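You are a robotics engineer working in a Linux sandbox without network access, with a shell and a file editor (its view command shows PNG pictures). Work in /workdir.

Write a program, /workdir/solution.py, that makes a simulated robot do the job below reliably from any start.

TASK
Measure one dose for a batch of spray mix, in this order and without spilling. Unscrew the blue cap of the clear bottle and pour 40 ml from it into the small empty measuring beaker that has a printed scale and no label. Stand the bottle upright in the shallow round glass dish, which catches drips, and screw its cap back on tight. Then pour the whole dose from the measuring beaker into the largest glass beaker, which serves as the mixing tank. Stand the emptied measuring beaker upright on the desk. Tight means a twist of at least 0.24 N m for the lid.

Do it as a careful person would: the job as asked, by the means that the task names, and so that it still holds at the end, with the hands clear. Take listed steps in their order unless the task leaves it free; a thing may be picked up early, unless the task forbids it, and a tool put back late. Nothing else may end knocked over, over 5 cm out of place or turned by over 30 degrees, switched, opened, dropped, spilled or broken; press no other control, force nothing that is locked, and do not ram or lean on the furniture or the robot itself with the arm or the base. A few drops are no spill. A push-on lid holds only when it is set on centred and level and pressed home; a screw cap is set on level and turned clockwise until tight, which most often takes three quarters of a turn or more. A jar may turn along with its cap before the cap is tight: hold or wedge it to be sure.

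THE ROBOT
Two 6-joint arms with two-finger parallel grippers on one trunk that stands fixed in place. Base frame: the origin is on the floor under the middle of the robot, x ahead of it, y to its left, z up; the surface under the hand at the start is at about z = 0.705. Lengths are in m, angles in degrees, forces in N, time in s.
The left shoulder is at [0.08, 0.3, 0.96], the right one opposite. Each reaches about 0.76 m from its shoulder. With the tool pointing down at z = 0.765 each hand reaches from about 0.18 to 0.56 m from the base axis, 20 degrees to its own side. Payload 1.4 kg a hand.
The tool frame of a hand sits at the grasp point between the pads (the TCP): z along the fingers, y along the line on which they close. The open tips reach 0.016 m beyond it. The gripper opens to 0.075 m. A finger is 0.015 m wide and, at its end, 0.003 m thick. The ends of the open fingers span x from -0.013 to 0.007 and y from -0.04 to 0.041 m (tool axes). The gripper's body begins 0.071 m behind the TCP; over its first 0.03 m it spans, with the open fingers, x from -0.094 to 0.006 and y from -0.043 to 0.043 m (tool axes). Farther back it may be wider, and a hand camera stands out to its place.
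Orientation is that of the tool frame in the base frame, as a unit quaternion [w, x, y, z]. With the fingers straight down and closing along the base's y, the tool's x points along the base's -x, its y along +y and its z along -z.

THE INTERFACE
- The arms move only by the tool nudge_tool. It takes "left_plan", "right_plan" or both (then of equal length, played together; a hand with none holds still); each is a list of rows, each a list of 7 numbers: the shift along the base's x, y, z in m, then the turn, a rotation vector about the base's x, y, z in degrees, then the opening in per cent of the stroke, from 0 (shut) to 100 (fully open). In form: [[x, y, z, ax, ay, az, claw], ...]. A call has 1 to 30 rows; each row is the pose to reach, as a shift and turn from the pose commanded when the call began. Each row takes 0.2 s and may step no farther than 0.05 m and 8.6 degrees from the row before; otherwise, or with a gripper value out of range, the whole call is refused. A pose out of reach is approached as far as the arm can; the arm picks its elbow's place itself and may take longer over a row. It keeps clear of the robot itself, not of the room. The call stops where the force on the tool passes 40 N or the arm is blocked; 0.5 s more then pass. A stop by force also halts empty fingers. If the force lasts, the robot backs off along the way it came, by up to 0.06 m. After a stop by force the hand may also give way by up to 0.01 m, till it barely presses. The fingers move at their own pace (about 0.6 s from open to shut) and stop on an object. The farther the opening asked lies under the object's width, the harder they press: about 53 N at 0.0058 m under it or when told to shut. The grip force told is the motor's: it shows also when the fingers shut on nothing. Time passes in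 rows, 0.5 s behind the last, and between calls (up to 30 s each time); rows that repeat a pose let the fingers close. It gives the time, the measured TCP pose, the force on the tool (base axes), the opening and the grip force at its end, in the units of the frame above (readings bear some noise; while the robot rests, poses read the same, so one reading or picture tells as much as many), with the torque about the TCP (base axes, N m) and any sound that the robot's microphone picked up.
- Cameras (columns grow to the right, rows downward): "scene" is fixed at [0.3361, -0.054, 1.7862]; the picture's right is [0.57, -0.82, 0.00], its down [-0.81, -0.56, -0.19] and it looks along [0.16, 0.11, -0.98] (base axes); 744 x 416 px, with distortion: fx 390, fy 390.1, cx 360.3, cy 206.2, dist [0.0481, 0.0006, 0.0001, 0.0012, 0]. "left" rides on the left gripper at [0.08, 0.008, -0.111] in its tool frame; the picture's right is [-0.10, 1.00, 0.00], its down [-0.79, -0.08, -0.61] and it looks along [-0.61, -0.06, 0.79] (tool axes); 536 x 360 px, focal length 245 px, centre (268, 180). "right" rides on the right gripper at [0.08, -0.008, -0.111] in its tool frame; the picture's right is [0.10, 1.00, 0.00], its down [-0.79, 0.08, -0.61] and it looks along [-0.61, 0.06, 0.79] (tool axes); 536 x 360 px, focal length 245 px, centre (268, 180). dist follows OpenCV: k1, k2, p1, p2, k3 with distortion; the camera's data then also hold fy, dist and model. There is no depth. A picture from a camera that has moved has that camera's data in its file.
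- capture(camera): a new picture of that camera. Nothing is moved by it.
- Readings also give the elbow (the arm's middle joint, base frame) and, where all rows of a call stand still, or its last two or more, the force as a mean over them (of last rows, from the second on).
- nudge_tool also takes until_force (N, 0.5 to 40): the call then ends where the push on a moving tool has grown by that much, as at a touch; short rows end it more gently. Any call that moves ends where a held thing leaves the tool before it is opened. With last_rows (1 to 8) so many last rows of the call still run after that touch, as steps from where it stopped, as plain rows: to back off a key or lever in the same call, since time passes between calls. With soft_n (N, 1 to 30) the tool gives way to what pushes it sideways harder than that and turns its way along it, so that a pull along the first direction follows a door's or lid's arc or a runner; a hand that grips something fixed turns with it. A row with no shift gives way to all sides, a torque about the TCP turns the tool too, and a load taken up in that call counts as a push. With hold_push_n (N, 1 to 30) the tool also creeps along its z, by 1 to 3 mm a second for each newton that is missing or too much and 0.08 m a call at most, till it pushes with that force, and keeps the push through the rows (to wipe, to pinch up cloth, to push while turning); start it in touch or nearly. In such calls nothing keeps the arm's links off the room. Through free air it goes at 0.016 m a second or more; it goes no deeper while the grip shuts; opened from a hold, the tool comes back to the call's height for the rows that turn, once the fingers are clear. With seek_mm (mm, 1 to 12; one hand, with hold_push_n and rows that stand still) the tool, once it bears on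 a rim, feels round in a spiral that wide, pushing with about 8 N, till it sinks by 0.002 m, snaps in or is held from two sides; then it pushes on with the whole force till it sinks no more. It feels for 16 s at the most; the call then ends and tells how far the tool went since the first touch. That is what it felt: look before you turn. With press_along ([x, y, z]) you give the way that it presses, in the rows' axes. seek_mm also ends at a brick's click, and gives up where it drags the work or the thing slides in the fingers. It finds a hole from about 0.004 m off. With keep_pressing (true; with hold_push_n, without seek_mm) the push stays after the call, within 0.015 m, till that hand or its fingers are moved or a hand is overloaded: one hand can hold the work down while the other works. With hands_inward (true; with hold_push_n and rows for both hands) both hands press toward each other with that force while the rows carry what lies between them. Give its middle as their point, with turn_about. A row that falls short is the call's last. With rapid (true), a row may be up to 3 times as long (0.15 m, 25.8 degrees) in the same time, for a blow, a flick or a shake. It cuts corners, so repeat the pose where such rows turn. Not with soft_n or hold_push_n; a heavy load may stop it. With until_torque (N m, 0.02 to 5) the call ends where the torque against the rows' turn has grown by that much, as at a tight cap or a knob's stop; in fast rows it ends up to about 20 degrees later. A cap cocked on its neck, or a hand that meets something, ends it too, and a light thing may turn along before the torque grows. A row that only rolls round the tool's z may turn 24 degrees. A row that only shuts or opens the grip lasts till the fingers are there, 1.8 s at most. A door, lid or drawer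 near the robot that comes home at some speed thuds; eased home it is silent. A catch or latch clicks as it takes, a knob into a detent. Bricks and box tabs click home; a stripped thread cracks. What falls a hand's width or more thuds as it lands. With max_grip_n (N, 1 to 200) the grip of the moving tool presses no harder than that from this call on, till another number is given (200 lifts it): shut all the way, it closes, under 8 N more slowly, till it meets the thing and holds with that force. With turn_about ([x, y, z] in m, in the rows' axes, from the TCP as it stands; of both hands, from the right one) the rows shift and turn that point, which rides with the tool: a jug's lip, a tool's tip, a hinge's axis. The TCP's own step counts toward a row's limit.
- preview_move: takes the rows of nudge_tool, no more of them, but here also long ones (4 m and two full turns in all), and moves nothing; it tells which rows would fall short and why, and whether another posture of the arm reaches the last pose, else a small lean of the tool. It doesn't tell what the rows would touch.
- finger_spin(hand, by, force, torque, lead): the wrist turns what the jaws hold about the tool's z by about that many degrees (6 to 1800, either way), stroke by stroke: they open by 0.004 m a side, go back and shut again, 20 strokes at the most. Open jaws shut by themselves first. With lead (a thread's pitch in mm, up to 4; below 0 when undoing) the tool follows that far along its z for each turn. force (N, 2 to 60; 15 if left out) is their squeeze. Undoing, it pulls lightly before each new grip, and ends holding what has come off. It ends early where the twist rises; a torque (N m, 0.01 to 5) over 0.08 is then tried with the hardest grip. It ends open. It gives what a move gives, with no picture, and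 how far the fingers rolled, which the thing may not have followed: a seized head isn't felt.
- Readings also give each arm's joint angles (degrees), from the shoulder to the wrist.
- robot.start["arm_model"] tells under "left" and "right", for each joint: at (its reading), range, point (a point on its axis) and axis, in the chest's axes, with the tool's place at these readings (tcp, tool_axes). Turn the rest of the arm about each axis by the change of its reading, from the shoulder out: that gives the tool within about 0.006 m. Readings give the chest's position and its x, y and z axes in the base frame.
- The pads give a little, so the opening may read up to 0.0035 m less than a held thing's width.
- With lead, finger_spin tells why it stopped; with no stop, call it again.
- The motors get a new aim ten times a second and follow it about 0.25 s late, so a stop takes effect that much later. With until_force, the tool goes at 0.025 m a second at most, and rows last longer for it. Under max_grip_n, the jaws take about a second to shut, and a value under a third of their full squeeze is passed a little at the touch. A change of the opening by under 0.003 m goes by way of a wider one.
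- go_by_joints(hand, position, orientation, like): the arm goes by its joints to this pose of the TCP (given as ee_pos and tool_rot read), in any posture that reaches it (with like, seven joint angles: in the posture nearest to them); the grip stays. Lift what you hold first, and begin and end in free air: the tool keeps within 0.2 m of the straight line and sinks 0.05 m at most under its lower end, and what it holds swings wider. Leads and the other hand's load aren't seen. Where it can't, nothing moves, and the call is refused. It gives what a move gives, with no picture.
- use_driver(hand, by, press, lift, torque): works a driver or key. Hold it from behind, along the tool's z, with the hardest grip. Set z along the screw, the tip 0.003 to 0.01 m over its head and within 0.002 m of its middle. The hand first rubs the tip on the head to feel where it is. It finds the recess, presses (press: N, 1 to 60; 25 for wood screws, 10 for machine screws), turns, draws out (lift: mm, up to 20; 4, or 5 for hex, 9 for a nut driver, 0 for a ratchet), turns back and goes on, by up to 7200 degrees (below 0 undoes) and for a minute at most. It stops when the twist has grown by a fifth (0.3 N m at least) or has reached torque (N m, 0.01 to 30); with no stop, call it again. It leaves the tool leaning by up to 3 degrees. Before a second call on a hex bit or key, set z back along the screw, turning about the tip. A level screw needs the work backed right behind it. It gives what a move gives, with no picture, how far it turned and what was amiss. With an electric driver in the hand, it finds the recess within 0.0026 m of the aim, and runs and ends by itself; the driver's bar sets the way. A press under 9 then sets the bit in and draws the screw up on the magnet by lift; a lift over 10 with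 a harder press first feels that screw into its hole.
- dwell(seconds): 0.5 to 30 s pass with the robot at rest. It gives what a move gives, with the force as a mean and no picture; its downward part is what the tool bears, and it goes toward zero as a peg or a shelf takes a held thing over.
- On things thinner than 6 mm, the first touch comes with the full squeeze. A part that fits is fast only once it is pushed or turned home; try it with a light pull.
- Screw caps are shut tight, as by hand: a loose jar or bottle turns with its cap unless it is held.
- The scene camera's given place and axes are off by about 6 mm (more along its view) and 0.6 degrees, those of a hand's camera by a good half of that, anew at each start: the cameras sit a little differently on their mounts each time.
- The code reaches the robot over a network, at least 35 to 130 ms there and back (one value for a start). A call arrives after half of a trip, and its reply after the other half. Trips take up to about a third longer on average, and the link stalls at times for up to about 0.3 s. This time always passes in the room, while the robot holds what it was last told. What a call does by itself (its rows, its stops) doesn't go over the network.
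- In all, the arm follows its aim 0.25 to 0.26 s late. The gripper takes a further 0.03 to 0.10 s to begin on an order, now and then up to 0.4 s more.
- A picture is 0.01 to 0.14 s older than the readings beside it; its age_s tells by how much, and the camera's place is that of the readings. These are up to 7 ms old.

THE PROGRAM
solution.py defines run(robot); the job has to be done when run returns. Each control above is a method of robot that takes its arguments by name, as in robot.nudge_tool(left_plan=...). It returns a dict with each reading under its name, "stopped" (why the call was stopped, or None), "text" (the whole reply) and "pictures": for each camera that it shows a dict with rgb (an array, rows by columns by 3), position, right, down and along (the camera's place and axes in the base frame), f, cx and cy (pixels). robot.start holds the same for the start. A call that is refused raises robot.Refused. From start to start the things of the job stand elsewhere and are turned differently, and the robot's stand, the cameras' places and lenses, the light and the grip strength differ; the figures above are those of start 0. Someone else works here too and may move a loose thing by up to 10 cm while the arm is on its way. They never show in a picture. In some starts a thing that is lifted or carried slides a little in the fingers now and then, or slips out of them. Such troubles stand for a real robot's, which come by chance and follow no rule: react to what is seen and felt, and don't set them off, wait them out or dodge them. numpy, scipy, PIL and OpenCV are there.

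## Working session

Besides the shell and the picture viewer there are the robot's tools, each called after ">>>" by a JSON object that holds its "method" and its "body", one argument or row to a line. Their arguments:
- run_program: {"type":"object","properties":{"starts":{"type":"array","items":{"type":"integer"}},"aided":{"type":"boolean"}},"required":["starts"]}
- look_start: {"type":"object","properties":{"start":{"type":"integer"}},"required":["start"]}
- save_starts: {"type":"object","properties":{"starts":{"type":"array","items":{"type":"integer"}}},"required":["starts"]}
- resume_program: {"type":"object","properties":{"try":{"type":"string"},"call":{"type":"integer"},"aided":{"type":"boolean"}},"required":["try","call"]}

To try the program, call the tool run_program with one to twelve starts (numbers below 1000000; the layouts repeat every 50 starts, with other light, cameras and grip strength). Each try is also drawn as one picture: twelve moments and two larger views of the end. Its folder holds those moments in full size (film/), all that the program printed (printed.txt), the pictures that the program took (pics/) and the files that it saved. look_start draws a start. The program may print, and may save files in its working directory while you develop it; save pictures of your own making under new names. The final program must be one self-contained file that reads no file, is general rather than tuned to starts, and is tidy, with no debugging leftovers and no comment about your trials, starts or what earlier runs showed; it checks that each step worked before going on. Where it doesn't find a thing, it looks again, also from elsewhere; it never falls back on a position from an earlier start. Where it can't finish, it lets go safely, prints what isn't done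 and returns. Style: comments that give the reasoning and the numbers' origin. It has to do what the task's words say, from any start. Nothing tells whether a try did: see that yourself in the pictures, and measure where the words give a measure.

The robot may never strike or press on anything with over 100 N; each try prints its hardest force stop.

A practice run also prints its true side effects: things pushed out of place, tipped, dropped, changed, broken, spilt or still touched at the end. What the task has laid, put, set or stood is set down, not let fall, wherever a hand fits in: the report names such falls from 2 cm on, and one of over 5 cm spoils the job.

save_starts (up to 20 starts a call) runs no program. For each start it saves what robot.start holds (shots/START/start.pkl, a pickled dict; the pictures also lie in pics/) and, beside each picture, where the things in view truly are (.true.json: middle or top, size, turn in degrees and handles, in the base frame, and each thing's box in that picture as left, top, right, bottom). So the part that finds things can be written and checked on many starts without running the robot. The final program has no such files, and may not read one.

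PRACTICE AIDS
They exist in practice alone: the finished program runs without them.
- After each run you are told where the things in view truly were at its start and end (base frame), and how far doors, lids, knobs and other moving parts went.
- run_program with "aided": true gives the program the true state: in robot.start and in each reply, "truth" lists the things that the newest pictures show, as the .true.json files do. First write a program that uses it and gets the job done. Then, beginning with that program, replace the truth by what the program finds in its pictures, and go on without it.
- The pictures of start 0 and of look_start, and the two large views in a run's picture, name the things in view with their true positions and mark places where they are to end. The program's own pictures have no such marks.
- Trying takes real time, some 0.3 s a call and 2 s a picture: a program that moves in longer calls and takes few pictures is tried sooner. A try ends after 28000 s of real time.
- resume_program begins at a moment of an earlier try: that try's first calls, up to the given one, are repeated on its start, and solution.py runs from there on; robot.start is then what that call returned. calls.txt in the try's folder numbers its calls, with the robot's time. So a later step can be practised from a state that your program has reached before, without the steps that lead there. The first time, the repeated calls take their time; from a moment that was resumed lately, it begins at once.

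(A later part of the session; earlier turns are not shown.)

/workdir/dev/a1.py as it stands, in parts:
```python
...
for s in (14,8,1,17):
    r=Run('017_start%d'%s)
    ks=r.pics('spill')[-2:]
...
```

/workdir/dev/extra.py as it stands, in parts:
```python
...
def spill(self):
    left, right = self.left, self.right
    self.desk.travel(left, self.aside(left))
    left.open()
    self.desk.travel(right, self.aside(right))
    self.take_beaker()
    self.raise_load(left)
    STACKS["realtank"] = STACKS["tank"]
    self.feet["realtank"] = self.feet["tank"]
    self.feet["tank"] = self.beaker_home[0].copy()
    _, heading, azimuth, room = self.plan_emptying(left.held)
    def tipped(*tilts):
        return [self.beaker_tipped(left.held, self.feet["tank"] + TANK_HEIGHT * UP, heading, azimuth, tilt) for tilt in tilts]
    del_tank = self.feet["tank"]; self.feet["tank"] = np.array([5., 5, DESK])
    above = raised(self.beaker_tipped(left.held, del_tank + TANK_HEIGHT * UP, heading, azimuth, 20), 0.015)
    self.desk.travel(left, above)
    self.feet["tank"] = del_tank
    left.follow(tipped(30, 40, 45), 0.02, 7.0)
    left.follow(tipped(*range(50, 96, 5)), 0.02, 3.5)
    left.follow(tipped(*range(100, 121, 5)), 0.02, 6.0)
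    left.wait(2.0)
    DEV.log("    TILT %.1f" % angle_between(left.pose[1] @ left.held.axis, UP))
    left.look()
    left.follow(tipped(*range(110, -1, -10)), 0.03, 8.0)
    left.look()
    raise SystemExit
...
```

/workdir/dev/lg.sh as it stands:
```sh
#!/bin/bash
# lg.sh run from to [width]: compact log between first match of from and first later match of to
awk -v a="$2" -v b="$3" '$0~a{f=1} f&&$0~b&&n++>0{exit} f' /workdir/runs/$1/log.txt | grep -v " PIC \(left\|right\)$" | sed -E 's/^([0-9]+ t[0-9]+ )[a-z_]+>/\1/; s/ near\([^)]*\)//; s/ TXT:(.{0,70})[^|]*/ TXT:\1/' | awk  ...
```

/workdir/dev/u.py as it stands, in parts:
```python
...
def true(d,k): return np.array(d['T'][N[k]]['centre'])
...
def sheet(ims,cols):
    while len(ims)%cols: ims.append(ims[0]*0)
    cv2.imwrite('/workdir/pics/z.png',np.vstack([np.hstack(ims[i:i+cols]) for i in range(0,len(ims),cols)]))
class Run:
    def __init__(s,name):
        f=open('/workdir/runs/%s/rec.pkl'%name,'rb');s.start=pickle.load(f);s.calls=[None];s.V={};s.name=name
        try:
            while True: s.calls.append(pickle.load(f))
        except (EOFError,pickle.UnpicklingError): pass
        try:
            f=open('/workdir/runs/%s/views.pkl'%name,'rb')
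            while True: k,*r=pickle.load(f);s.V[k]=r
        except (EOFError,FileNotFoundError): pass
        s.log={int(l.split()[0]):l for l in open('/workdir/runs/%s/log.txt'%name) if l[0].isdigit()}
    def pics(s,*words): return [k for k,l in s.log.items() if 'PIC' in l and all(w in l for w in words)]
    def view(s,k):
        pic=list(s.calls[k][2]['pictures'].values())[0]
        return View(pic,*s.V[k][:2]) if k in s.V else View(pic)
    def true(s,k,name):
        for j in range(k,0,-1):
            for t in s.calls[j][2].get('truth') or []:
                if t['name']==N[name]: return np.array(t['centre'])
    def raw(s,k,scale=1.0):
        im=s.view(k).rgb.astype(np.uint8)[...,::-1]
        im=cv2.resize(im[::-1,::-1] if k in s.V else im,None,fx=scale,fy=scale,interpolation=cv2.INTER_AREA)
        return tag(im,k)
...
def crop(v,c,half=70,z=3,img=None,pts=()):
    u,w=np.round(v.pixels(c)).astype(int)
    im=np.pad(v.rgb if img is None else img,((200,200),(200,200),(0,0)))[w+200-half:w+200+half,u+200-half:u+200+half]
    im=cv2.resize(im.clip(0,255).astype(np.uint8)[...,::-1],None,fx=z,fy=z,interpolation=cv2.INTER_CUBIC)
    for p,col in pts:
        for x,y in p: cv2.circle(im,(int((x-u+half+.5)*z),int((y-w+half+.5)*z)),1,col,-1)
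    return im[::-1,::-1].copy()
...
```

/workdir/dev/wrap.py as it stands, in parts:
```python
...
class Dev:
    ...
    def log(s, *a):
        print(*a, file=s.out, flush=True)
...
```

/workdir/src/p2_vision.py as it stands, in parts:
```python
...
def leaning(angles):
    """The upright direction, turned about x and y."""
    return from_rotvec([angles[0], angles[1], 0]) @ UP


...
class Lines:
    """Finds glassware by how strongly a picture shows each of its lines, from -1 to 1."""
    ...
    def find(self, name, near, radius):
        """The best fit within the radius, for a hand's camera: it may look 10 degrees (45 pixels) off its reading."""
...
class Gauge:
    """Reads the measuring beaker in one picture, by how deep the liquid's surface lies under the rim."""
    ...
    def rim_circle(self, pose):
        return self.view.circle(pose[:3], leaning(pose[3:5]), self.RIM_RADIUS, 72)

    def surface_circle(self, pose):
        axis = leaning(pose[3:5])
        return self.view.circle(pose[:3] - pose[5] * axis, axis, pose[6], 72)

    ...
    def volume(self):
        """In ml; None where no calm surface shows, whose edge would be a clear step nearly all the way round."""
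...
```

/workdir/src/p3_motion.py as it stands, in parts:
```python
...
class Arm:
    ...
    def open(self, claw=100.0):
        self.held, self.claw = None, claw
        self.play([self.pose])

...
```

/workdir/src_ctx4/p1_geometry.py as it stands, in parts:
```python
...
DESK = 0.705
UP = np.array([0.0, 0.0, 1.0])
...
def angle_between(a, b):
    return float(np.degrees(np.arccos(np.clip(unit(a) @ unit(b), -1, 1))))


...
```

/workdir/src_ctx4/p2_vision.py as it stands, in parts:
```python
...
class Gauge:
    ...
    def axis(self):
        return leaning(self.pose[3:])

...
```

View /workdir/pics/z.png

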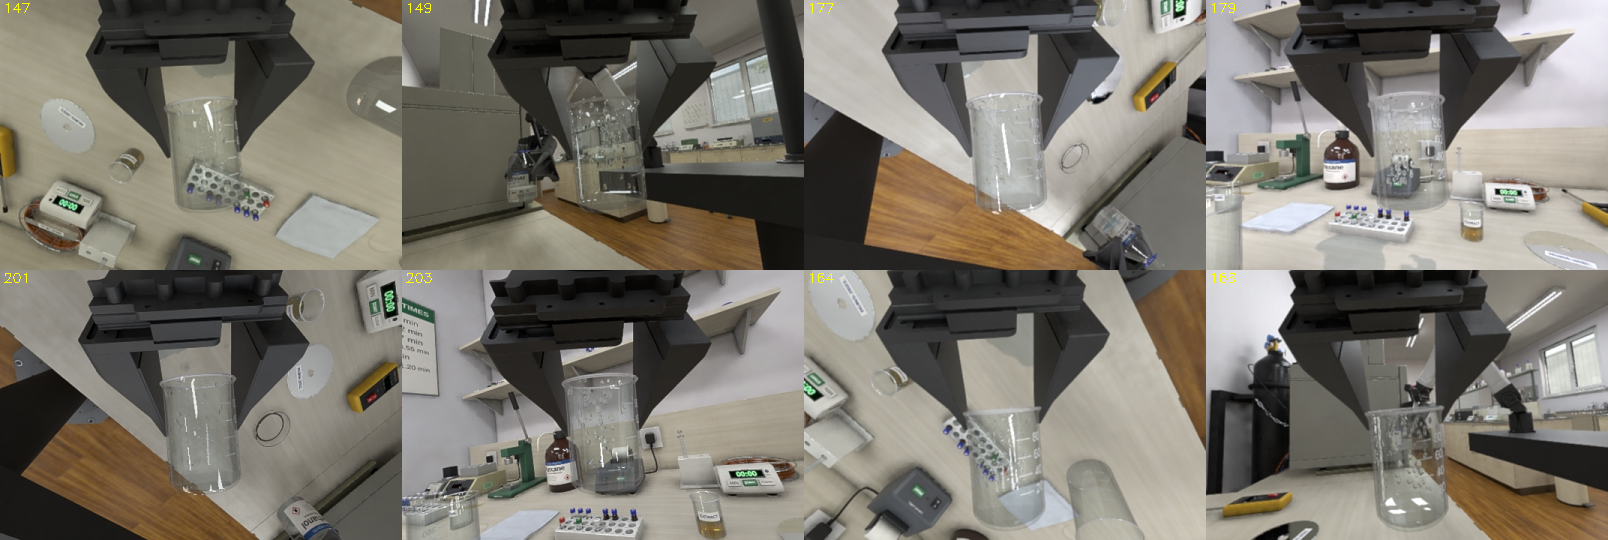

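```bash
cd /workdir/dev; cat > a2.py <<'EOF'
from u import *
import re
ims=[]
for s in (14,8,1,17):
    r=Run('017_start%d'%s)
    ks=r.pics('watch')[-1:]+r.pics('take_beaker')
    for k in ks:
        v=r.view(k); c=r.true(k,'beaker'); foot=np.r_[c[:2],DESK]
        L=Lines(v); sc,f,a=L.find('beaker',foot,0.04)
        g=Gauge(v,f+.0705*a,a); vol=g.volume()
        d=v.position-g.rim
        print(s,k,'%.2f'%sc,'dist %.0f elev %.0f'%(1e3*np.linalg.norm(d),90-angle_between(d,g.axis)),'q%.2f'%g.rim_edge[2].mean(),vol and round(vol,1),'%.2f'%g.clearness, g.fitted[5:]*1e3 if vol else '', 'ax',a[:2]*57,g.axis[:2]*57, leaning(g.fitted[3:5])[:2]*57 if vol else '')
        pts=[(g.rim_circle(g.fitted)[0],(0,255,0)),(g.surface_circle(g.fitted)[0],(0,0,255))] if vol else []
        ims.append(crop(v,g.rim-.035*UP,90,2,pts=pts))
sheet(ims,3)
EOF
python a2.py | cut -c1-200
```

```text
14 127 0.62 dist 220 elev 26 q0.99 40.0 0.78 [48.  23.5] ax [-4.5 -0.3] [-3.9 -0.6] [-4.2 -0.6]
14 134 0.51 dist 198 elev 8 q0.46 33.9 0.77 [50.4 24.5] ax [-4.4  1.1] [-3.5  1.7] [-3.9  1.6]
14 137 0.30 dist 154 elev 7 q0.22 46.9 0.59 [44.1 23.4] ax [-1.9  2.4] [-3.5  2.5] [-0.8  1.7]
8 157 0.52 dist 198 elev 30 q0.72 41.0 0.80 [47.2 23.7] ax [ 4.1 -1. ] [ 3.2 -0.9] [ 4.1 -0.7]
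8 164 0.48 dist 189 elev 10 q0.47 41.4 0.75 [46.9 23.8] ax [3.2 2.9] [3.  2.2] [2.9 2.3]
8 167 0.44 dist 147 elev 0 q0.58 42.7 0.64 [46.6 23.4] ax [ 0.  -0.5] [ 0.  -0.4] [-0.2 -0.4]
1 181 0.61 dist 216 elev 26 q0.96 39.7 0.86 [48.2 23.5] ax [-4.2  4.5] [-3.9  3.8] [-4.1  4. ]
1 188 0.53 dist 198 elev 10 q0.40 35.4 0.81 [50.2 23.9] ax [-3.   5.4] [-3.1  5.5] [-3.7  5.8]
1 191 0.35 dist 160 elev 11 q0.03 44.1 0.55 [43.6 25.6] ax [-3.8  4.5] [-4.5  3.9] [-0.4  0.1]
17 143 0.59 dist 218 elev 33 q0.81 39.6 0.81 [48.4 23.3] ax [-2.3  1.3] [-2.7  1.2] [-2.7  1.4]
17 150 0.53 dist 197 elev 9 q0.51 35.5 0.68 [50. 24.] ax [-2.7  2. ] [-3.   2.2] [-3.2  2.1]
17 153 0.39 dist 171 elev 1 q0.05 None 0.30  ax [ 3.4 -0.7] [4.1 2.5] 
```

View /workdir/pics/z.png

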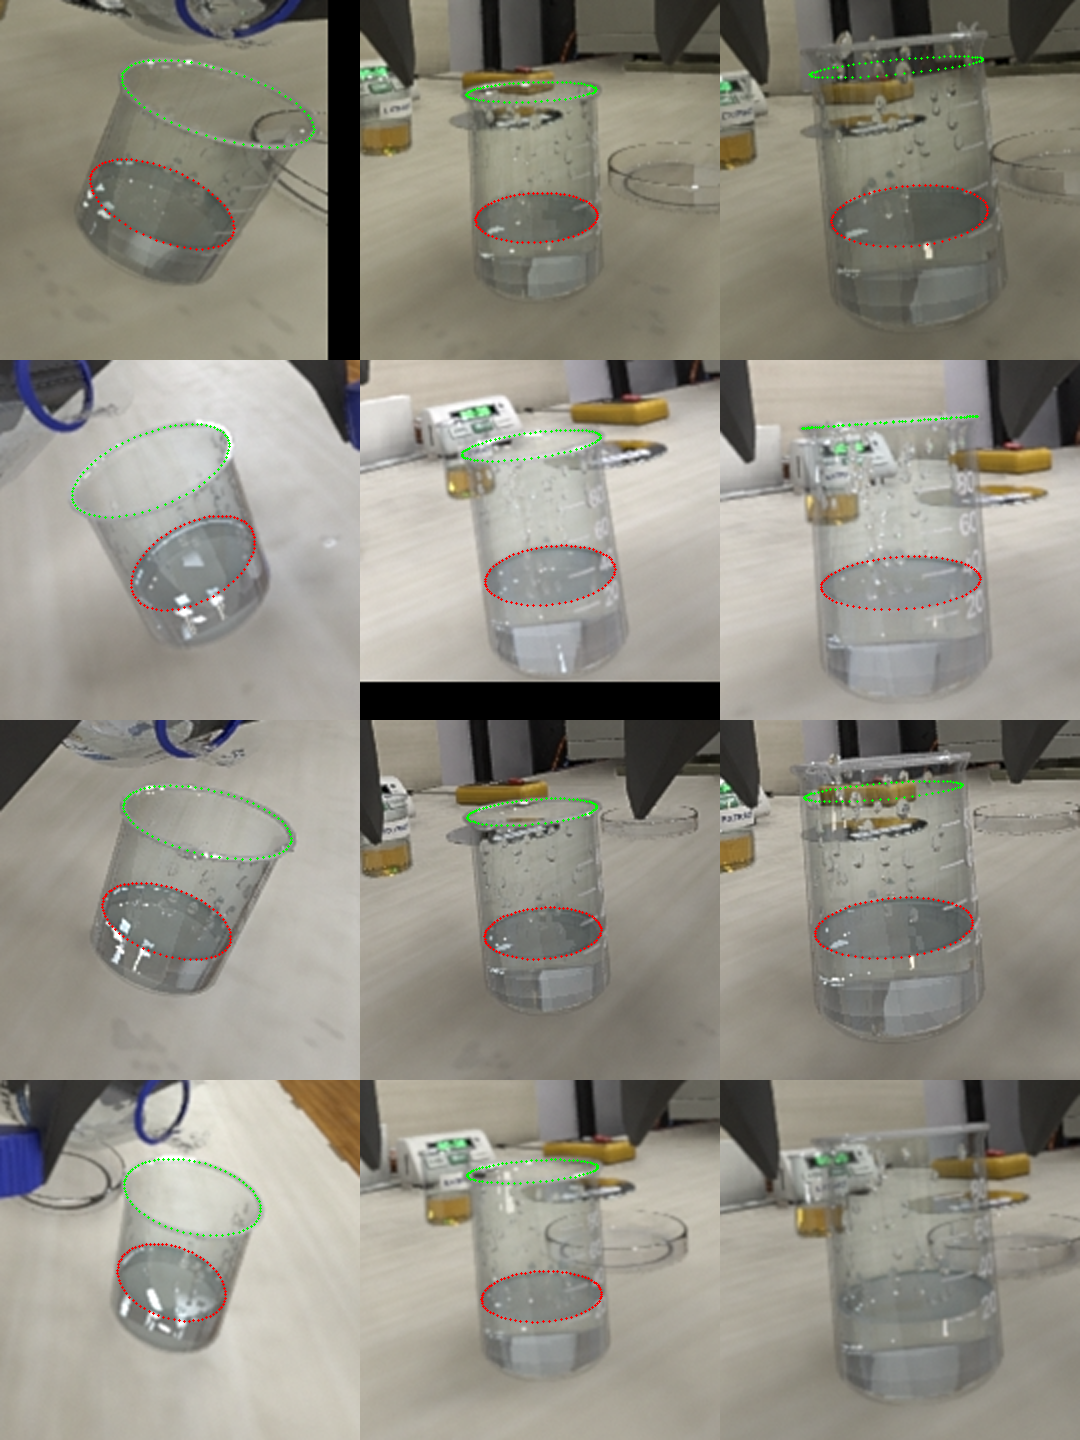

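```bash
cd /workdir/dev; cat > a3.py <<'EOF'
from u import *
import re,os
from multiprocessing import Pool
def one(n):
    try:
        r=Run(n); w=r.pics('watch'); t=r.pics('take_beaker>approach')
        if not w or not t: return n+' -'
        out=n
        for k in (w[-1],t[0]):
            v=r.view(k); c=r.true(k,'beaker'); foot=np.r_[c[:2],DESK]
            L=Lines(v); sc,f,a=L.find('beaker',foot,0.04)
            g=Gauge(v,f+.0705*a,a); vol=g.volume()
            d=v.position-g.rim
            out+=' | %d %.2f d%.0f el%.0f q%.2f '%(k,sc,1e3*np.linalg.norm(d),90-angle_between(d,g.axis),g.rim_edge[2].mean())+('%.1f c%.2f (%.1f %.1f)'%(vol,g.clearness,*(g.fitted[5:]*1e3)) if vol else 'None')
        vols=[l.split()[1] for l in open('/workdir/runs/%s/log.txt'%n) if l.startswith('    volume')]
        return out+' '+','.join(vols[-4:])
    except Exception as e: return n+' '+repr(e)
names=sorted(n for n in os.listdir('/workdir/runs') if n[:3] in ('012','013','014','017'))
with Pool(4) as p:
    for o in p.map(one,names): print(o)
EOF
nproc; time python a3.py | cut -c1-200
```

```text
2
012_start1 -
012_start10 | 114 0.61 d213 el24 q0.95 40.2 c0.89 (47.8 23.5) | 229 0.52 d188 el15 q0.74 39.2 c0.80 (48.3 23.7) 32.5,38.0,40.1,None
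012_start18 | 160 0.60 d212 el25 q0.92 39.7 c0.84 (48.2 23.5) | 310 0.53 d192 el16 q0.70 38.4 c0.81 (48.8 23.6) 22.9,35.4,39.6,None
012_start2 | 134 0.55 d201 el19 q0.83 40.5 c0.89 (47.6 23.5) | 340 0.48 d187 el17 q0.47 39.3 c0.83 (48.1 23.8) 24.3,35.5,40.5,None
012_start4 | 115 0.62 d192 el27 q0.98 39.3 c0.85 (48.5 23.4) | 245 0.59 d200 el14 q0.52 37.0 c0.82 (49.5 23.7) 29.6,38.3,39.3,None
012_start5 | 149 0.63 d196 el36 q0.94 40.9 c0.87 (47.7 23.3) | 315 0.64 d188 el18 q0.92 40.9 c0.76 (47.5 23.4) 37.4,37.9,40.6,None
012_start6 | 132 0.49 d216 el19 q0.55 40.6 c0.68 (47.0 24.1) | 251 0.56 d199 el13 q0.65 40.3 c0.78 (47.3 24.0) 37.5,38.8,40.9,None
012_start9 | 131 0.55 d219 el20 q0.87 39.3 c0.84 (48.3 23.6) | 241 0.52 d181 el17 q0.61 40.3 c0.59 (48.0 23.3) 18.5,32.4,39.2,None
013_start1 | 160 0.60 d218 el26 q0.95 41.3 c0.85 (47.3 23.4) | 284 0.49 d197 el10 q0.40 38.1 c0.80 (48.7 23.8) 25.4,35.9,38.0,41.2
013_start11 | 114 0.59 d215 el27 q0.79 39.3 c0.85 (48.5 23.3) | 222 0.61 d202 el12 q0.39 34.6 c0.78 (50.6 24.0) 29.2,37.8,39.3,None
013_start13 | 122 0.61 d221 el31 q0.87 39.6 c0.86 (48.1 23.6) | 299 0.51 d193 el10 q0.37 36.0 c0.82 (49.8 24.0) 27.2,36.2,39.4,None
013_start14 | 120 0.62 d221 el25 q1.00 41.8 c0.78 (47.0 23.5) | 551 0.47 d198 el10 q0.36 38.1 c0.72 (48.6 24.0) 29.9,37.3,41.8,None
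013_start16 | 113 0.61 d207 el34 q0.89 39.6 c0.77 (48.3 23.4) | 256 0.52 d203 el9 q0.54 35.2 c0.75 (50.3 23.9) 29.1,36.9,39.6,None
013_start19 | 129 0.60 d205 el27 q0.94 39.8 c0.79 (48.2 23.3) | 251 0.55 d205 el12 q0.46 33.8 c0.73 (50.9 24.1) 22.9,33.7,39.8,None
013_start7 | 128 0.62 d212 el27 q0.99 40.4 c0.79 (47.7 23.5) | 258 0.56 d201 el10 q0.50 38.5 c0.77 (48.8 23.6) 37.4,38.0,40.3,None
013_start8 | 115 0.52 d197 el30 q0.75 39.8 c0.79 (48.0 23.6) | 305 0.47 d198 el10 q0.51 28.8 c0.67 (52.2 25.6) 26.2,36.1,39.9,None
014_start1 | 143 0.59 d213 el25 q0.93 39.8 c0.85 (48.2 23.4) | 275 0.41 d200 el9 q0.57 35.6 c0.80 (49.9 24.1) 32.4,38.1,39.7,None
014_start14 | 124 0.63 d222 el26 q0.99 39.4 c0.81 (48.2 23.6) | 329 0.39 d198 el9 q0.29 36.8 c0.76 (49.0 24.3) 37.9,38.9,39.4,None
014_start15 | 126 0.57 d210 el26 q0.87 40.6 c0.79 (47.8 23.3) | 241 0.44 d192 el8 q0.44 37.7 c0.72 (49.2 23.6) 25.8,36.4,40.5,None
014_start16 | 120 0.61 d205 el34 q0.88 41.2 c0.82 (47.5 23.3) | 264 0.52 d203 el8 q0.56 38.4 c0.72 (48.5 23.9) 19.5,32.5,38.2,41.0
014_start17 | 147 0.58 d215 el32 q0.76 39.1 c0.83 (48.6 23.4) | 282 0.38 d191 el8 q0.54 41.6 c0.73 (47.4 23.2) 28.2,38.1,39.1,None
014_start50 | 171 0.55 d220 el16 q0.74 40.4 c0.84 (47.7 23.6) | 298 0.46 d182 el8 q0.56 41.3 c0.69 (47.1 23.6) 32.4,38.7,40.5,None
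014_start53 | 195 0.62 d212 el25 q0.99 39.2 c0.55 (49.0 22.9) | 352 0.53 d204 el10 q0.52 32.7 c0.63 (51.6 24.0) 33.6,38.9,39.8,None
014_start8 | 121 0.53 d195 el30 q0.71 40.9 c0.83 (47.4 23.6) | 231 0.46 d197 el10 q0.53 29.7 c0.59 (51.5 25.8) 36.0,37.2,41.7,None
017_start1 | 181 0.61 d216 el26 q0.96 39.7 c0.86 (48.2 23.5) | 188 0.53 d198 el10 q0.40 35.4 c0.81 (50.2 23.9) 21.0,31.3,38.9,39.7
017_start14 | 127 0.62 d220 el26 q0.99 40.0 c0.78 (48.0 23.5) | 134 0.51 d198 el8 q0.46 33.9 c0.77 (50.4 24.5) 17.6,29.9,38.0,40.0
017_start17 | 143 0.59 d218 el33 q0.81 39.6 c0.81 (48.4 23.3) | 150 0.53 d197 el9 q0.51 35.5 c0.68 (50.0 24.0) 15.1,24.3,32.7,39.6
017_start8 | 157 0.52 d198 el30 q0.72 41.0 c0.80 (47.2 23.7) | 164 0.48 d189 el10 q0.47 41.4 c0.75 (46.9 23.8) 32.3,36.8,38.7,41.0
real	0m26.940s
user	0m46.695s
sys	0m1.858s
```

```bash
cd /workdir/dev; cat > a1.py <<'EOF'
from u import *
ims=[]
for j in (0,1):
  for s in (14,8,1,17):
    r=Run('017_start%d'%s)
    k=r.pics('spill')[-2:][j]
    im=r.raw(k,1)[110:310,190:345]
    ims.append(cv2.resize(im,None,fx=2.5,fy=2.5,interpolation=cv2.INTER_CUBIC))
sheet(ims,4)
EOF
python a1.py | cut -c1-600; ./lg.sh 017_start8 138 160 210
```

```text
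21 t22 carry>travel R7 d(102,105,-7) r(1,-0,37) c0 ->(403,-138,808) F(-6,1,0) M(4,-2,-6) o65.0  |B(401,-138,801) t1 y93 |L(401,-139,863) t1 y93
22 t22 carry>settle R1 d(-4,1,-3) r(-1,1,0) c0 ->(397,-138,802) F(4,-0,-3) M(9,9,-2) o65.0  |B(395,-139,794) t1 y94 |L(396,-138,856) t1 y94
23 t23 put_down>lower_to_touch>settle R2 d(0,0,-22) r(0,0,0) c0 ->(396,-138,785) F(-4,0,-1) M(3,2,-3) o65.0  |B(395,-139,777) t1 y94 |L(395,-138,839) t1 y94
24 t24 put_down>lower_to_touch>settle R1 d(0,0,-4) r(0,0,-0) c0 ->(398,-139,780) F(3,-1,-3) M(4,9,-4) o65.0  |B(396,-139,772) t1 y94 |L(396,-138,834) t1 y94
25 t25 put_down>lower_to_touch R1 d(-1,1,-6) r(0,0,0) c0 ->(397,-138,779) F(-5,1,2) M(-12,-8,4) o65.0 
26 t26 put_down>lower_to_touch R1 d(-1,-0,-6) r(-0,0,0) c0 ->(398,-138,779) F(-4,0,4) M(-20,-13,2) o65.0  |L(398,-138,834) t1 y93
27 t26 put_down>lower_to_touch R1 d(-1,-1,-6) r(-0,-0,0) c0 ->(398,-138,778) F(1,-2,3) M(-21,-9,6) o65.0 
28 t27 put_down>lower_to_touch R1 d(-1,-0,-6) r(-1,-1,0) c0 ->(398,-138,778) F(-2,-2,6) M(-28,-19,3) o65.0 
29 t28 put_down>lower_to_touch>shift R2 d(0,0,19) r(0,0,0) c0 ->(398,-138,779) F(5,-2,-4) M(-4,0,-1) o65.0 
30 t29 straighten_bottle>relax R1 d(5,-1,2) r(1,-0,-1) c0 ->(398,-138,779) F(0,-1,-1) M(7,4,-5) o65.0 
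31 t30 straighten_bottle>open R1 d(0,0,0) r(0,0,0) c100 ->(398,-138,779) F(3,-1,-1) M(0,-4,2) o75.1  |L(395,-138,833) t0 y93
32 t31 straighten_bottle>grip_bottle>settle R1 d(-1,2,1) r(-1,-0,0) c100 ->(396,-137,779) F(4,-1,-3) M(6,-2,-2) o75.1 
33 t32 straighten_bottle>grip_bottle>settle R1 d(1,0,1) r(-0,-1,0) c100 ->(398,-137,782) F(3,-2,-2) M(3,3,1) o75.1  {fit_cap -> (397.8,-140.3,841.8)}
35 t33 straighten_bottle>grip_bottle>shut_on R1 d(0,0,0) r(0,0,0) c0 ->(396,-136,781) F(0,-0,0) M(10,6,-9) o64.4  |B(395,-137,772) t0 y93 {fit_cap -> (397.8,-139.6,841.4)}
37 t38 reach_for_cap>travel L20 d(218,-507,-49) r(-36,-46,-136) c100 ->(409,-107,884) F(-6,4,0) M(3,-1,-2) o74.8 
38 t38 reach_for_cap>settle L1 d(1,0,-4) r(-0,1,-1) c100 ->(409,-107,880) F(-11,6,-2) M(-2,-4,4) o74.8 
39 t40 reach_for_cap>wait L2 d(0,0,0) r(0,0,0) c100 ->(409,-107,880) F(-6,4,-1) M(6,-8,3) o74.8  {cap_from_side -> (394.1,-127.2,834.6)}
41 t41 reach_for_cap>grip_cap>settle L4 d(-15,-20,-42) r(-0,0,0) c100 ->(397,-127,845) F(-2,2,1) M(1,7,-3) o74.8 
42 t42 reach_for_cap>grip_cap>settle L1 d(-3,0,-6) r(1,0,1) c100 ->(393,-127,837) F(-3,2,2) M(-4,4,-3) o74.8  {cap_from_side -> (393.7,-131.4,832.4)}
44 t43 reach_for_cap>grip_cap>settle L1 d(0,-4,-1) r(0,-1,-0) c100 ->(392,-130,834) F(7,-4,1) M(-1,9,-10) o74.8 
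45 t43 reach_for_cap>grip_cap>settle L1 d(1,-1,2) r(-0,-0,-0) c100 ->(392,-130,834) F(-5,4,0) M(-6,3,-2) o74.8  {cap_from_side -> (393.4,-131.9,832.7)}
47 t44 reach_for_cap>grip_cap>settle L1 d(1,-2,3) r(-0,-0,-0) c100 ->(396,-133,840) F(-4,2,2) M(0,4,5) o74.8 
48 t45 reach_for_cap>grip_cap>settle L1 d(-2,1,-3) r(0,0,0) c100 ->(393,-132,835) F(2,-1,1) M(-1,4,-1) o74.8  {cap_from_side -> (393.3,-131.7,832.9)}
50 t47 reach_for_cap>grip_cap>shut_on L1 d(0,0,0) r(0,0,0) c0 ->(393,-132,835) F(0,0,0) M(-1,1,-3) o32.5 
51 t49 unscrew>twist L8 d(0,0,0) r(0,-0,60) c0 ->(397,-134,834) F(4,-4,-0) M(26,9,-14) o32.5  |L(395,-137,834) t1 y153
52 t50 unscrew>regrip_cap>open L1 d(0,0,0) r(0,0,0) c72 ->(396,-133,832) F(2,-2,0) M(-2,-6,-3) o54.7 
53 t51 unscrew>regrip_cap>twist L3 d(1,-1,1) r(0,-0,-24) c72 ->(392,-133,838) F(-5,4,1) M(-6,-5,6) o54.7 
54 t53 unscrew>regrip_cap>twist L5 d(4,-1,-4) r(-0,0,-36) c72 ->(397,-132,833) F(-4,3,0) M(1,-3,10) o54.7  {cap_from_side -> (394.8,-130.9,833.3)}
56 t54 unscrew>regrip_cap>grip_cap>settle L1 d(-2,2,4) r(-0,1,0) c72 ->(395,-131,834) F(-5,4,-0) M(3,-11,-2) o54.7 
57 t54 unscrew>regrip_cap>grip_cap>settle L1 d(0,-0,3) r(-0,-0,0) c72 ->(396,-132,835) F(3,-3,-1) M(4,1,5) o54.7  {cap_from_side -> (394.6,-130.3,833.9)}
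59 t55 unscrew>regrip_cap>grip_cap>settle L1 d(-1,1,3) r(-0,-0,0) c72 ->(394,-130,832) F(5,-4,-1) M(8,-5,5) o54.7 
60 t56 unscrew>regrip_cap>grip_cap>settle L1 d(1,-0,6) r(-0,-0,0) c72 ->(395,-130,839) F(4,-3,-0) M(7,-1,1) o54.7  {cap_from_side -> (395.3,-129.7,833.9)}
62 t58 unscrew>regrip_cap>grip_cap>shut_on L1 d(0,0,0) r(0,0,0) c0 ->(395,-130,839) F(1,-1,0) M(-2,-7,3) o32.6 
63 t60 unscrew>twist L8 d(-2,-2,0) r(-0,0,60) c0 ->(396,-132,838) F(5,-5,-2) M(6,6,-9) o32.6  |L(394,-134,835) t1 y-147
64 t61 unscrew>regrip_cap>open L1 d(0,0,0) r(0,0,0) c72 ->(395,-133,838) F(2,-4,-2) M(-5,-3,-6) o53.7 
65 t62 unscrew>regrip_cap>twist L3 d(1,1,0) r(-0,-0,-24) c72 ->(394,-133,847) F(-3,2,2) M(1,4,7) o53.7 
66 t64 unscrew>regrip_cap>twist L5 d(3,1,-9) r(0,0,-37) c72 ->(397,-132,841) F(-9,6,0) M(2,-5,9) o53.7  {cap_from_side -> (393.1,-128.1,834.1)}
68 t64 unscrew>regrip_cap>grip_cap>settle L1 d(-4,4,-3) r(1,1,1) c72 ->(392,-128,831) F(8,-5,-1) M(-1,9,-3) o53.7 
69 t65 unscrew>regrip_cap>grip_cap>settle L1 d(1,0,7) r(0,-1,0) c72 ->(392,-126,831) F(1,-1,-2) M(-8,1,-3) o53.7  {cap_from_side -> (393.6,-129.5,834.6)}
71 t66 unscrew>regrip_cap>grip_cap>settle L1 d(2,-3,8) r(-0,-1,0) c72 ->(394,-129,839) F(4,-3,-2) M(-11,-2,-4) o53.7  {cap_from_side -> (392.5,-129.4,834.9)}
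73 t67 unscrew>regrip_cap>grip_cap>shut_on L1 d(0,0,0) r(0,0,0) c0 ->(394,-128,838) F(-4,2,-0) M(-15,-2,-2) o32.7 
74 t70 unscrew>twist L8 d(-1,-4,0) r(0,-0,60) c0 ->(395,-132,837) F(2,-2,-0) M(-13,-1,-13) o32.7  |B(394,-135,772) t1 y94 |L(394,-135,836) t1 y-87
75 t70 unscrew>regrip_cap>open L1 d(0,0,0) r(0,0,0) c72 ->(396,-133,840) F(3,-4,-2) M(1,5,0) o53.9 
76 t72 unscrew>regrip_cap>twist L3 d(-1,1,-3) r(0,-0,-24) c72 ->(394,-133,844) F(-4,5,-0) M(1,-4,9) o53.9 
77 t73 unscrew>regrip_cap>twist L5 d(1,1,-8) r(-0,-0,-37) c72 ->(396,-133,842) F(-8,6,0) M(5,-7,8) o53.9  {cap_from_side -> (393.1,-127.7,834.8)}
79 t74 unscrew>regrip_cap>grip_cap>settle L1 d(-3,5,-4) r(0,1,2) c72 ->(392,-128,830) F(5,-4,-1) M(4,4,-2) o53.9 
80 t75 unscrew>regrip_cap>grip_cap>settle L1 d(1,-0,9) r(-0,-0,0) c72 ->(392,-126,833) F(8,-6,-2) M(5,1,-3) o53.9  {cap_from_side -> (393.3,-129.4,835.1)}
82 t76 unscrew>regrip_cap>grip_cap>settle L1 d(2,-4,6) r(-1,-1,-0) c72 ->(394,-128,840) F(6,-6,-2) M(7,4,8) o53.9  {cap_from_side -> (393.2,-129.2,835.7)}
84 t77 unscrew>regrip_cap>grip_cap>shut_on L1 d(0,0,0) r(0,0,0) c0 ->(393,-128,840) F(4,-3,-1) M(-2,10,-2) o32.4 
85 t80 unscrew>twist L8 d(0,-4,0) r(0,0,60) c0 ->(395,-131,838) F(2,-1,-0) M(-4,0,-7) o32.4  |L(393,-135,837) t1 y-27
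86 t81 unscrew>regrip_cap>open L1 d(0,0,0) r(0,0,0) c72 ->(395,-132,840) F(2,-1,-2) M(-2,2,-1) o54.7 
87 t82 unscrew>regrip_cap>twist L3 d(0,1,-2) r(-0,-0,-25) c72 ->(395,-134,850) F(-2,2,1) M(0,2,8) o54.7 
88 t83 unscrew>regrip_cap>twist L5 d(0,3,-12) r(-0,-0,-37) c72 ->(397,-132,840) F(-7,6,0) M(6,-3,5) o54.7  {cap_from_side -> (393.0,-128.7,835.3)}
90 t84 unscrew>regrip_cap>grip_cap>settle L1 d(-4,3,-1) r(1,1,1) c72 ->(394,-130,840) F(-5,4,1) M(-3,2,-3) o54.7 
91 t85 unscrew>regrip_cap>grip_cap>settle L1 d(-1,2,-1) r(0,0,1) c72 ->(392,-129,837) F(3,-2,-0) M(-6,5,-4) o54.7  {cap_from_side -> (391.9,-129.8,835.8)}
93 t86 unscrew>regrip_cap>grip_cap>settle L1 d(-0,-1,3) r(-0,-1,-0) c72 ->(392,-129,835) F(4,-3,0) M(-1,4,2) o54.7 
94 t87 unscrew>regrip_cap>grip_cap>settle L1 d(0,-1,5) r(-0,-0,-0) c72 ->(391,-128,835) F(3,-2,-1) M(-5,2,0) o54.7  {cap_from_side -> (391.3,-131.6,835.7)}
96 t88 unscrew>regrip_cap>grip_cap>settle L1 d(-0,-3,5) r(-0,-0,-0) c72 ->(391,-129,836) F(-1,0,-3) M(-3,-3,0) o54.7 
97 t88 unscrew>regrip_cap>grip_cap>settle L1 d(0,-3,4) r(-0,-0,0) c72 ->(391,-133,843) F(0,-1,-2) M(-6,0,-8) o54.7  {cap_from_side -> (390.9,-129.6,836.1)}
99 t89 unscrew>regrip_cap>grip_cap>settle L1 d(-0,4,-3) r(0,0,-0) c72 ->(391,-132,842) F(3,-2,-1) M(-4,6,0) o54.7 
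100 t90 unscrew>regrip_cap>grip_cap>settle L1 d(0,2,-2) r(0,0,0) c72 ->(390,-130,841) F(5,-4,-0) M(3,9,1) o54.7  {cap_from_side -> (392.9,-128.3,836.0)}
102 t92 unscrew>regrip_cap>grip_cap>shut_on L1 d(0,0,0) r(0,0,0) c0 ->(392,-131,841) F(5,-6,0) M(6,13,-6) o32.6 
103 t94 unscrew>twist L8 d(2,-2,0) r(0,-0,60) c0 ->(395,-132,843) F(-1,3,-2) M(-5,-6,-12) o32.6  |L(392,-133,841) t2 y32 {cap_from_side -> (391.5,-128.2,838.7)} {fit_ring -> (392.0,-129.5,819.4) ax(3,2,57)}
105 t96 unscrew>pull_cap>shift L5 d(0,0,30) r(0,0,0) c0 ->(393,-128,866) F(-0,1,-2) M(-5,-2,-5) o32.6  |L(389,-129,863) t0 y32 {fit_ring -> (391.1,-129.2,820.8) ax(1,2,57)}
107 t96 unscrew>pull_cap>settle L1 d(2,-4,7) r(-1,-1,-0) c0 ->(395,-132,872) F(2,-3,-3) M(-5,10,-5) o32.6  |L(391,-133,870) t1 y32
108 t97 unscrew>pull_cap>shift L2 d(-26,30,20) r(0,0,0) c0 ->(370,-105,898) F(4,-6,-1) M(3,2,-7) o32.6  |L(367,-107,897) t2 y32
109 t100 approach>travel L11 d(-32,221,-90) r(21,3,-68) c0 ->(340,117,811) F(4,-2,-1) M(11,0,5) o32.6  |L(344,113,809) t20 y-36
110 t102 approach>wait L3 d(0,0,0) r(0,0,0) c0 ->(340,117,810) F(3,-2,-1) M(5,-2,1) o32.6  {find beaker r0.03 -> 0.54 (395.9,49.6,702.7) axis(4,-1)} {__init__ q0.73}
112 t104 lift>settle R4 d(0,0,35) r(0,0,0) c0 ->(396,-137,804) F(3,0,-5) M(15,-7,-7) o64.4  |B(394,-137,794) t3 y95
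113 t104 lift>settle R1 d(0,2,12) r(1,1,-0) c0 ->(395,-136,815) F(8,-1,-7) M(1,-1,3) o64.4  |B(393,-137,805) t2 y95
114 t107 travel R8 d(81,136,-3) r(1,0,-25) c0 ->(472,-9,807) F(3,-0,-4) M(9,-2,7) o64.4  TXT:right hand out of reach, approached as far as the arm can: row 8 (row |B(474,-9,794) t3 y66 {fit_ring -> (474.3,-10.9
116 t109 meter>aim>tip_to R7 d(1,6,11) r(-21,-28,-0) c0 ->(471,-4,818) F(4,0,-6) M(12,6,-1) o64.4  |B(474,-9,809) t34 y65 {tip_to 35.0 read 33.36}
117 t110 meter>aim>settle R1 d(6,4,1) r(2,-4,1) c0 ->(479,-0,824) F(4,1,-4) M(-1,12,0) o64.4  |B(483,-4,816) t37 y65
118 t110 meter>aim>settle R1 d(-3,-1,-5) r(0,1,0) c0 ->(477,-1,822) F(3,1,-2) M(-2,9,-4) o64.4  |B(481,-4,814) t36 y65
119 t112 meter>aim>tip_to R5 d(-6,5,-15) r(-14,-18,-0) c0 ->(463,2,795) F(4,2,-5) M(8,16,0) o64.4  |B(467,-4,789) t58 y64 {tip_to 58.0 read 56.74} {__init__ q0.70} {fit_ring -> (435.2,35.6,807.0) ax(-39,25,34)}
121 t113 meter>aim>tip_to R2 d(-8,-6,5) r(-5,-6,0) c0 ->(454,-4,801) F(4,1,-4) M(5,25,1) o64.4  |B(458,-10,797) t65 y63 {tip_to 66.0 read 64.58} {__init__ q0.70} {fit_ring -> (423.7,32.8,809.8) ax(-44,26,26)} {
123 t114 meter>aim>tip_to R2 d(-1,0,-5) r(-2,-3,-0) c0 ->(454,-4,798) F(1,0,-4) M(2,14,0) o64.4  |B(457,-10,795) t69 y62 {tip_to 70.0 read 68.69} {__init__ q0.71} {fit_ring -> (421.9,30.4,803.8) ax(-44,27,23)} 
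125 t117 meter>tip_to R8 d(-1,1,3) r(-5,-6,-0) c0 ->(452,-5,797) F(3,1,-5) M(6,12,2) o64.4  |B(455,-10,794) t77 y61 {tip_to 78.0 read 76.36}
126 t120 meter>tip_to R12 d(1,3,-1) r(4,6,-0) c0 ->(454,1,802) F(-2,-2,-3) M(1,-5,-3) o64.4  |B(455,-3,798) t72 y62 {tip_to 71.0 read 70.81} {__init__ q0.71} {fit_ring -> (419.2,36.8,806.2) ax(-46,27,21)} {watc
128 t122 meter>tip_to R8 d(-0,0,5) r(-5,-7,0) c0 ->(455,-1,800) F(4,1,-5) M(6,11,3) o64.4  |B(458,-6,798) t79 y60 {tip_to 80.0 read 78.54}
129 t125 meter>tip_to R12 d(-0,0,-5) r(4,6,0) c0 ->(452,1,801) F(-2,-0,-4) M(6,3,1) o64.4  |B(454,-3,798) t73 y62 {tip_to 73.0 read 72.66} {__init__ q0.73} {fit_ring -> (416.8,37.1,804.5) ax(-46,27,19)} {watch 
131 t128 meter>tip_to R8 d(0,-0,7) r(-5,-7,0) c0 ->(455,-1,803) F(4,2,-6) M(6,9,0) o64.4  |B(458,-6,801) t81 y60 {tip_to 82.0 read 80.74}
132 t131 meter>tip_to R12 d(-0,0,-7) r(4,6,0) c0 ->(452,1,802) F(-2,-1,-2) M(1,4,7) o64.4  |B(454,-3,800) t75 y62 {tip_to 75.0 read 74.75} {__init__ q0.74} {fit_ring -> (416.4,37.4,804.9) ax(-47,27,18)} {watch 
134 t133 meter>tip_to R8 d(0,-0,9) r(-5,-7,-0) c0 ->(455,-1,803) F(3,2,-6) M(3,10,2) o64.4  |B(457,-7,801) t83 y60 {tip_to 84.0 read 82.36}
135 t136 meter>tip_to R12 d(-0,0,-8) r(4,6,0) c0 ->(454,0,805) F(-3,-1,-2) M(4,-1,-3) o64.4  |B(456,-3,802) t78 y61 {tip_to 77.0 read 76.96} {__init__ q0.75} {fit_ring -> (417.5,37.0,805.3) ax(-48,27,16)} {watc
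137 t139 meter>tip_to R8 d(-0,0,10) r(-5,-7,-0) c0 ->(455,-0,806) F(2,2,-6) M(6,4,1) o64.4  |B(457,-6,804) t85 y59 {tip_to 86.0 read 84.66}
138 t142 meter>tip_to R12 d(0,-0,-8) r(4,6,0) c0 ->(454,-1,806) F(-2,-1,-2) M(4,-3,1) o64.4  |B(456,-4,804) t79 y61 {tip_to 79.0 read 78.60} {__init__ q0.72} {fit_ring -> (417.2,36.4,805.5) ax(-48,27,14)} {watc
140 t144 meter>tip_to R8 d(-0,0,10) r(-5,-7,0) c0 ->(454,-1,809) F(2,1,-4) M(7,8,1) o64.4  |B(456,-6,807) t87 y59 {tip_to 88.0 read 86.47}
141 t147 meter>tip_to R12 d(0,-0,-8) r(4,6,0) c0 ->(453,1,809) F(-2,-2,-3) M(5,-3,6) o64.4  |B(455,-2,807) t81 y61 {tip_to 81.0 read 80.87} {__init__ q0.72} {fit_ring -> (415.6,37.8,806.8) ax(-49,26,12)} {watch
143 t150 meter>tip_to R8 d(-1,1,10) r(-5,-7,-0) c0 ->(454,1,811) F(2,2,-4) M(7,15,1) o64.4  |B(456,-5,810) t89 y58 {tip_to 90.0 read 88.53}
144 t153 meter>tip_to R12 d(3,-1,-8) r(4,6,-0) c0 ->(457,0,812) F(-2,-1,-1) M(6,-4,2) o64.4  |B(459,-3,811) t83 y60 {tip_to 83.0 read 82.91} {__init__ q0.70} {fit_ring -> (419.3,36.7,808.6) ax(-49,27,10)} {watc
146 t155 meter>tip_to R8 d(-1,1,10) r(-5,-7,0) c0 ->(456,-0,813) F(2,1,-5) M(4,6,6) o64.3  |B(458,-6,812) t91 y58 {tip_to 91.9 read 90.60}
147 t158 meter>tip_to R12 d(1,-1,-8) r(4,6,0) c0 ->(456,-0,811) F(-2,-1,-3) M(4,-1,1) o64.3  |B(457,-4,810) t85 y60 {tip_to 84.9 read 84.80} {__init__ q0.72} {fit_ring -> (417.3,36.8,806.4) ax(-50,26,9)} {watch
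149 t161 meter>tip_to R8 d(-1,1,8) r(-4,-6,0) c0 ->(456,0,814) F(4,2,-6) M(6,14,4) o64.3  |B(458,-5,812) t91 y58 {tip_to 92.2 read 90.65}
150 t164 meter>tip_to R12 d(1,-1,-8) r(4,6,0) c0 ->(457,0,813) F(-1,-1,-3) M(4,3,-1) o64.3  |B(458,-3,811) t86 y60 {tip_to 85.2 read 85.17} {__init__ q0.74} {fit_ring -> (418.3,36.9,807.2) ax(-50,27,8)} {watch 
152 t166 meter>tip_to R8 d(-1,1,8) r(-4,-6,-0) c0 ->(457,1,816) F(3,2,-6) M(4,6,0) o64.3  |B(459,-4,815) t91 y58 {tip_to 92.4 read 91.04}
153 t169 meter>tip_to R12 d(-0,-1,-11) r(4,6,-0) c0 ->(457,1,814) F(-3,-1,-2) M(1,-4,1) o64.3  |B(458,-3,812) t86 y60 {tip_to 85.4 read 85.32} {__init__ q0.74} {fit_ring -> (418.2,37.1,808.0) ax(-50,26,7)} {wat
155 t172 meter>tip_to R8 d(-1,1,8) r(-4,-6,-0) c0 ->(457,2,816) F(1,1,-4) M(4,15,1) o64.3  |B(459,-4,815) t92 y58 {tip_to 92.4 read 91.21}
156 t175 meter>tip_to R12 d(1,-3,-12) r(4,6,-0) c0 ->(457,-1,813) F(-3,-2,-1) M(0,-4,-2) o64.3  |B(458,-4,812) t86 y60 {tip_to 85.4 read 85.42} {__init__ q0.72} {fit_ring -> (418.4,35.6,807.1) ax(-50,27,7)} {wa
158 t179 tip_to R16 d(13,-10,1) r(52,68,0) c0 ->(477,-7,817) F(0,2,-4) M(-11,-6,-9) o64.3  |B(479,-5,805) t5 y66 {tip_to 0.0 read 3.69}
159 t184 travel L24 d(-148,282,118) r(24,26,151) c0 ->(191,397,933) F(3,1,2) M(-5,3,-6) o32.3  |L(183,398,932) t42 y119
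160 t185 open L1 d(0,0,0) r(0,0,0) c100 ->(190,398,933) F(2,1,1) M(0,-3,1) o74.9  TXT:heard: thud
161 t190 travel R21 d(-81,-425,77) r(3,3,-45) c0 ->(397,-428,890) F(2,-2,-3) M(-3,3,-1) o64.3  |B(397,-425,878) t0 y23
162 t194 take_beaker>approach>travel L15 d(166,-325,-122) r(5,-57,-56) c100 ->(357,70,814) F(1,-0,4) M(7,9,-5) o74.9 
163 t195 take_beaker>approach>wait L3 d(0,0,0) r(0,0,0) c100 ->(357,71,814) F(0,-0,3) M(0,6,-1) o74.9  {find beaker r0.03 -> 0.48 (392.1,34.2,700.8) axis(3,3)}
165 t198 take_beaker>settle L5 d(30,-25,-37) r(-3,4,0) c100 ->(384,48,775) F(-4,1,4) M(5,-4,-4) o74.9 
166 t198 take_beaker>settle L1 d(3,-2,2) r(-1,0,-0) c100 ->(388,45,777) F(-2,1,0) M(7,-3,4) o74.9  {find beaker r0.01 -> 0.44 (397.9,37.8,701.1) axis(-0,-0)}
168 t200 take_beaker>settle L4 d(13,-9,-30) r(0,-0,0) c100 ->(401,37,747) F(-1,1,4) M(6,6,6) o74.9 
169 t202 take_beaker>shut_on L1 d(0,0,0) r(0,0,0) c0 ->(402,36,748) F(-1,0,0) M(-4,-4,0) o53.8 max_grip_n=30
170 t204 lift>settle L4 d(0,0,35) r(0,0,0) c0 ->(399,38,772) F(2,-1,-4) M(-2,-5,2) o53.8  |b(398,34,765) t2 y-90
171 t205 lift>settle L1 d(3,-2,11) r(-1,-1,0) c0 ->(401,36,782) F(2,-2,-7) M(-5,-9,-2) o53.8  |b(400,32,776) t1 y-90
172 t207 travel L8 d(-34,-27,134) r(-6,19,48) c0 ->(368,9,921) F(-3,5,-1) M(-5,-2,-5) o53.8  |b(362,2,911) t21 y-42
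173 t208 spill L5 d(-5,-4,-40) r(-17,19,-0) c0 ->(366,3,887) F(-2,1,0) M(5,-1,1) o53.8  |b(356,-7,880) t45 y-43
174 t212 spill L16 d(5,8,-14) r(-35,38,-1) c0 ->(372,11,871) F(-4,0,-0) M(9,-3,5) o53.6  |b(358,0,869) t95 y-49
175 t214 spill L6 d(8,8,10) r(-17,19,-0) c0 ->(378,19,880) F(-8,0,0) M(7,-4,1) o53.6  |b(363,10,881) t120 y-52
176 t216 wait L8 d(0,0,0) r(0,0,0) c0 ->(379,19,880) F(-5,0,1) M(9,-1,-4) o53.6  {TILT 120.0}
178 t220 spill L16 d(-6,-6,16) r(80,-89,0) c0 ->(373,11,899) F(-1,4,0) M(-5,8,-7) o53.6  |b(368,5,889) t4 y-42
```

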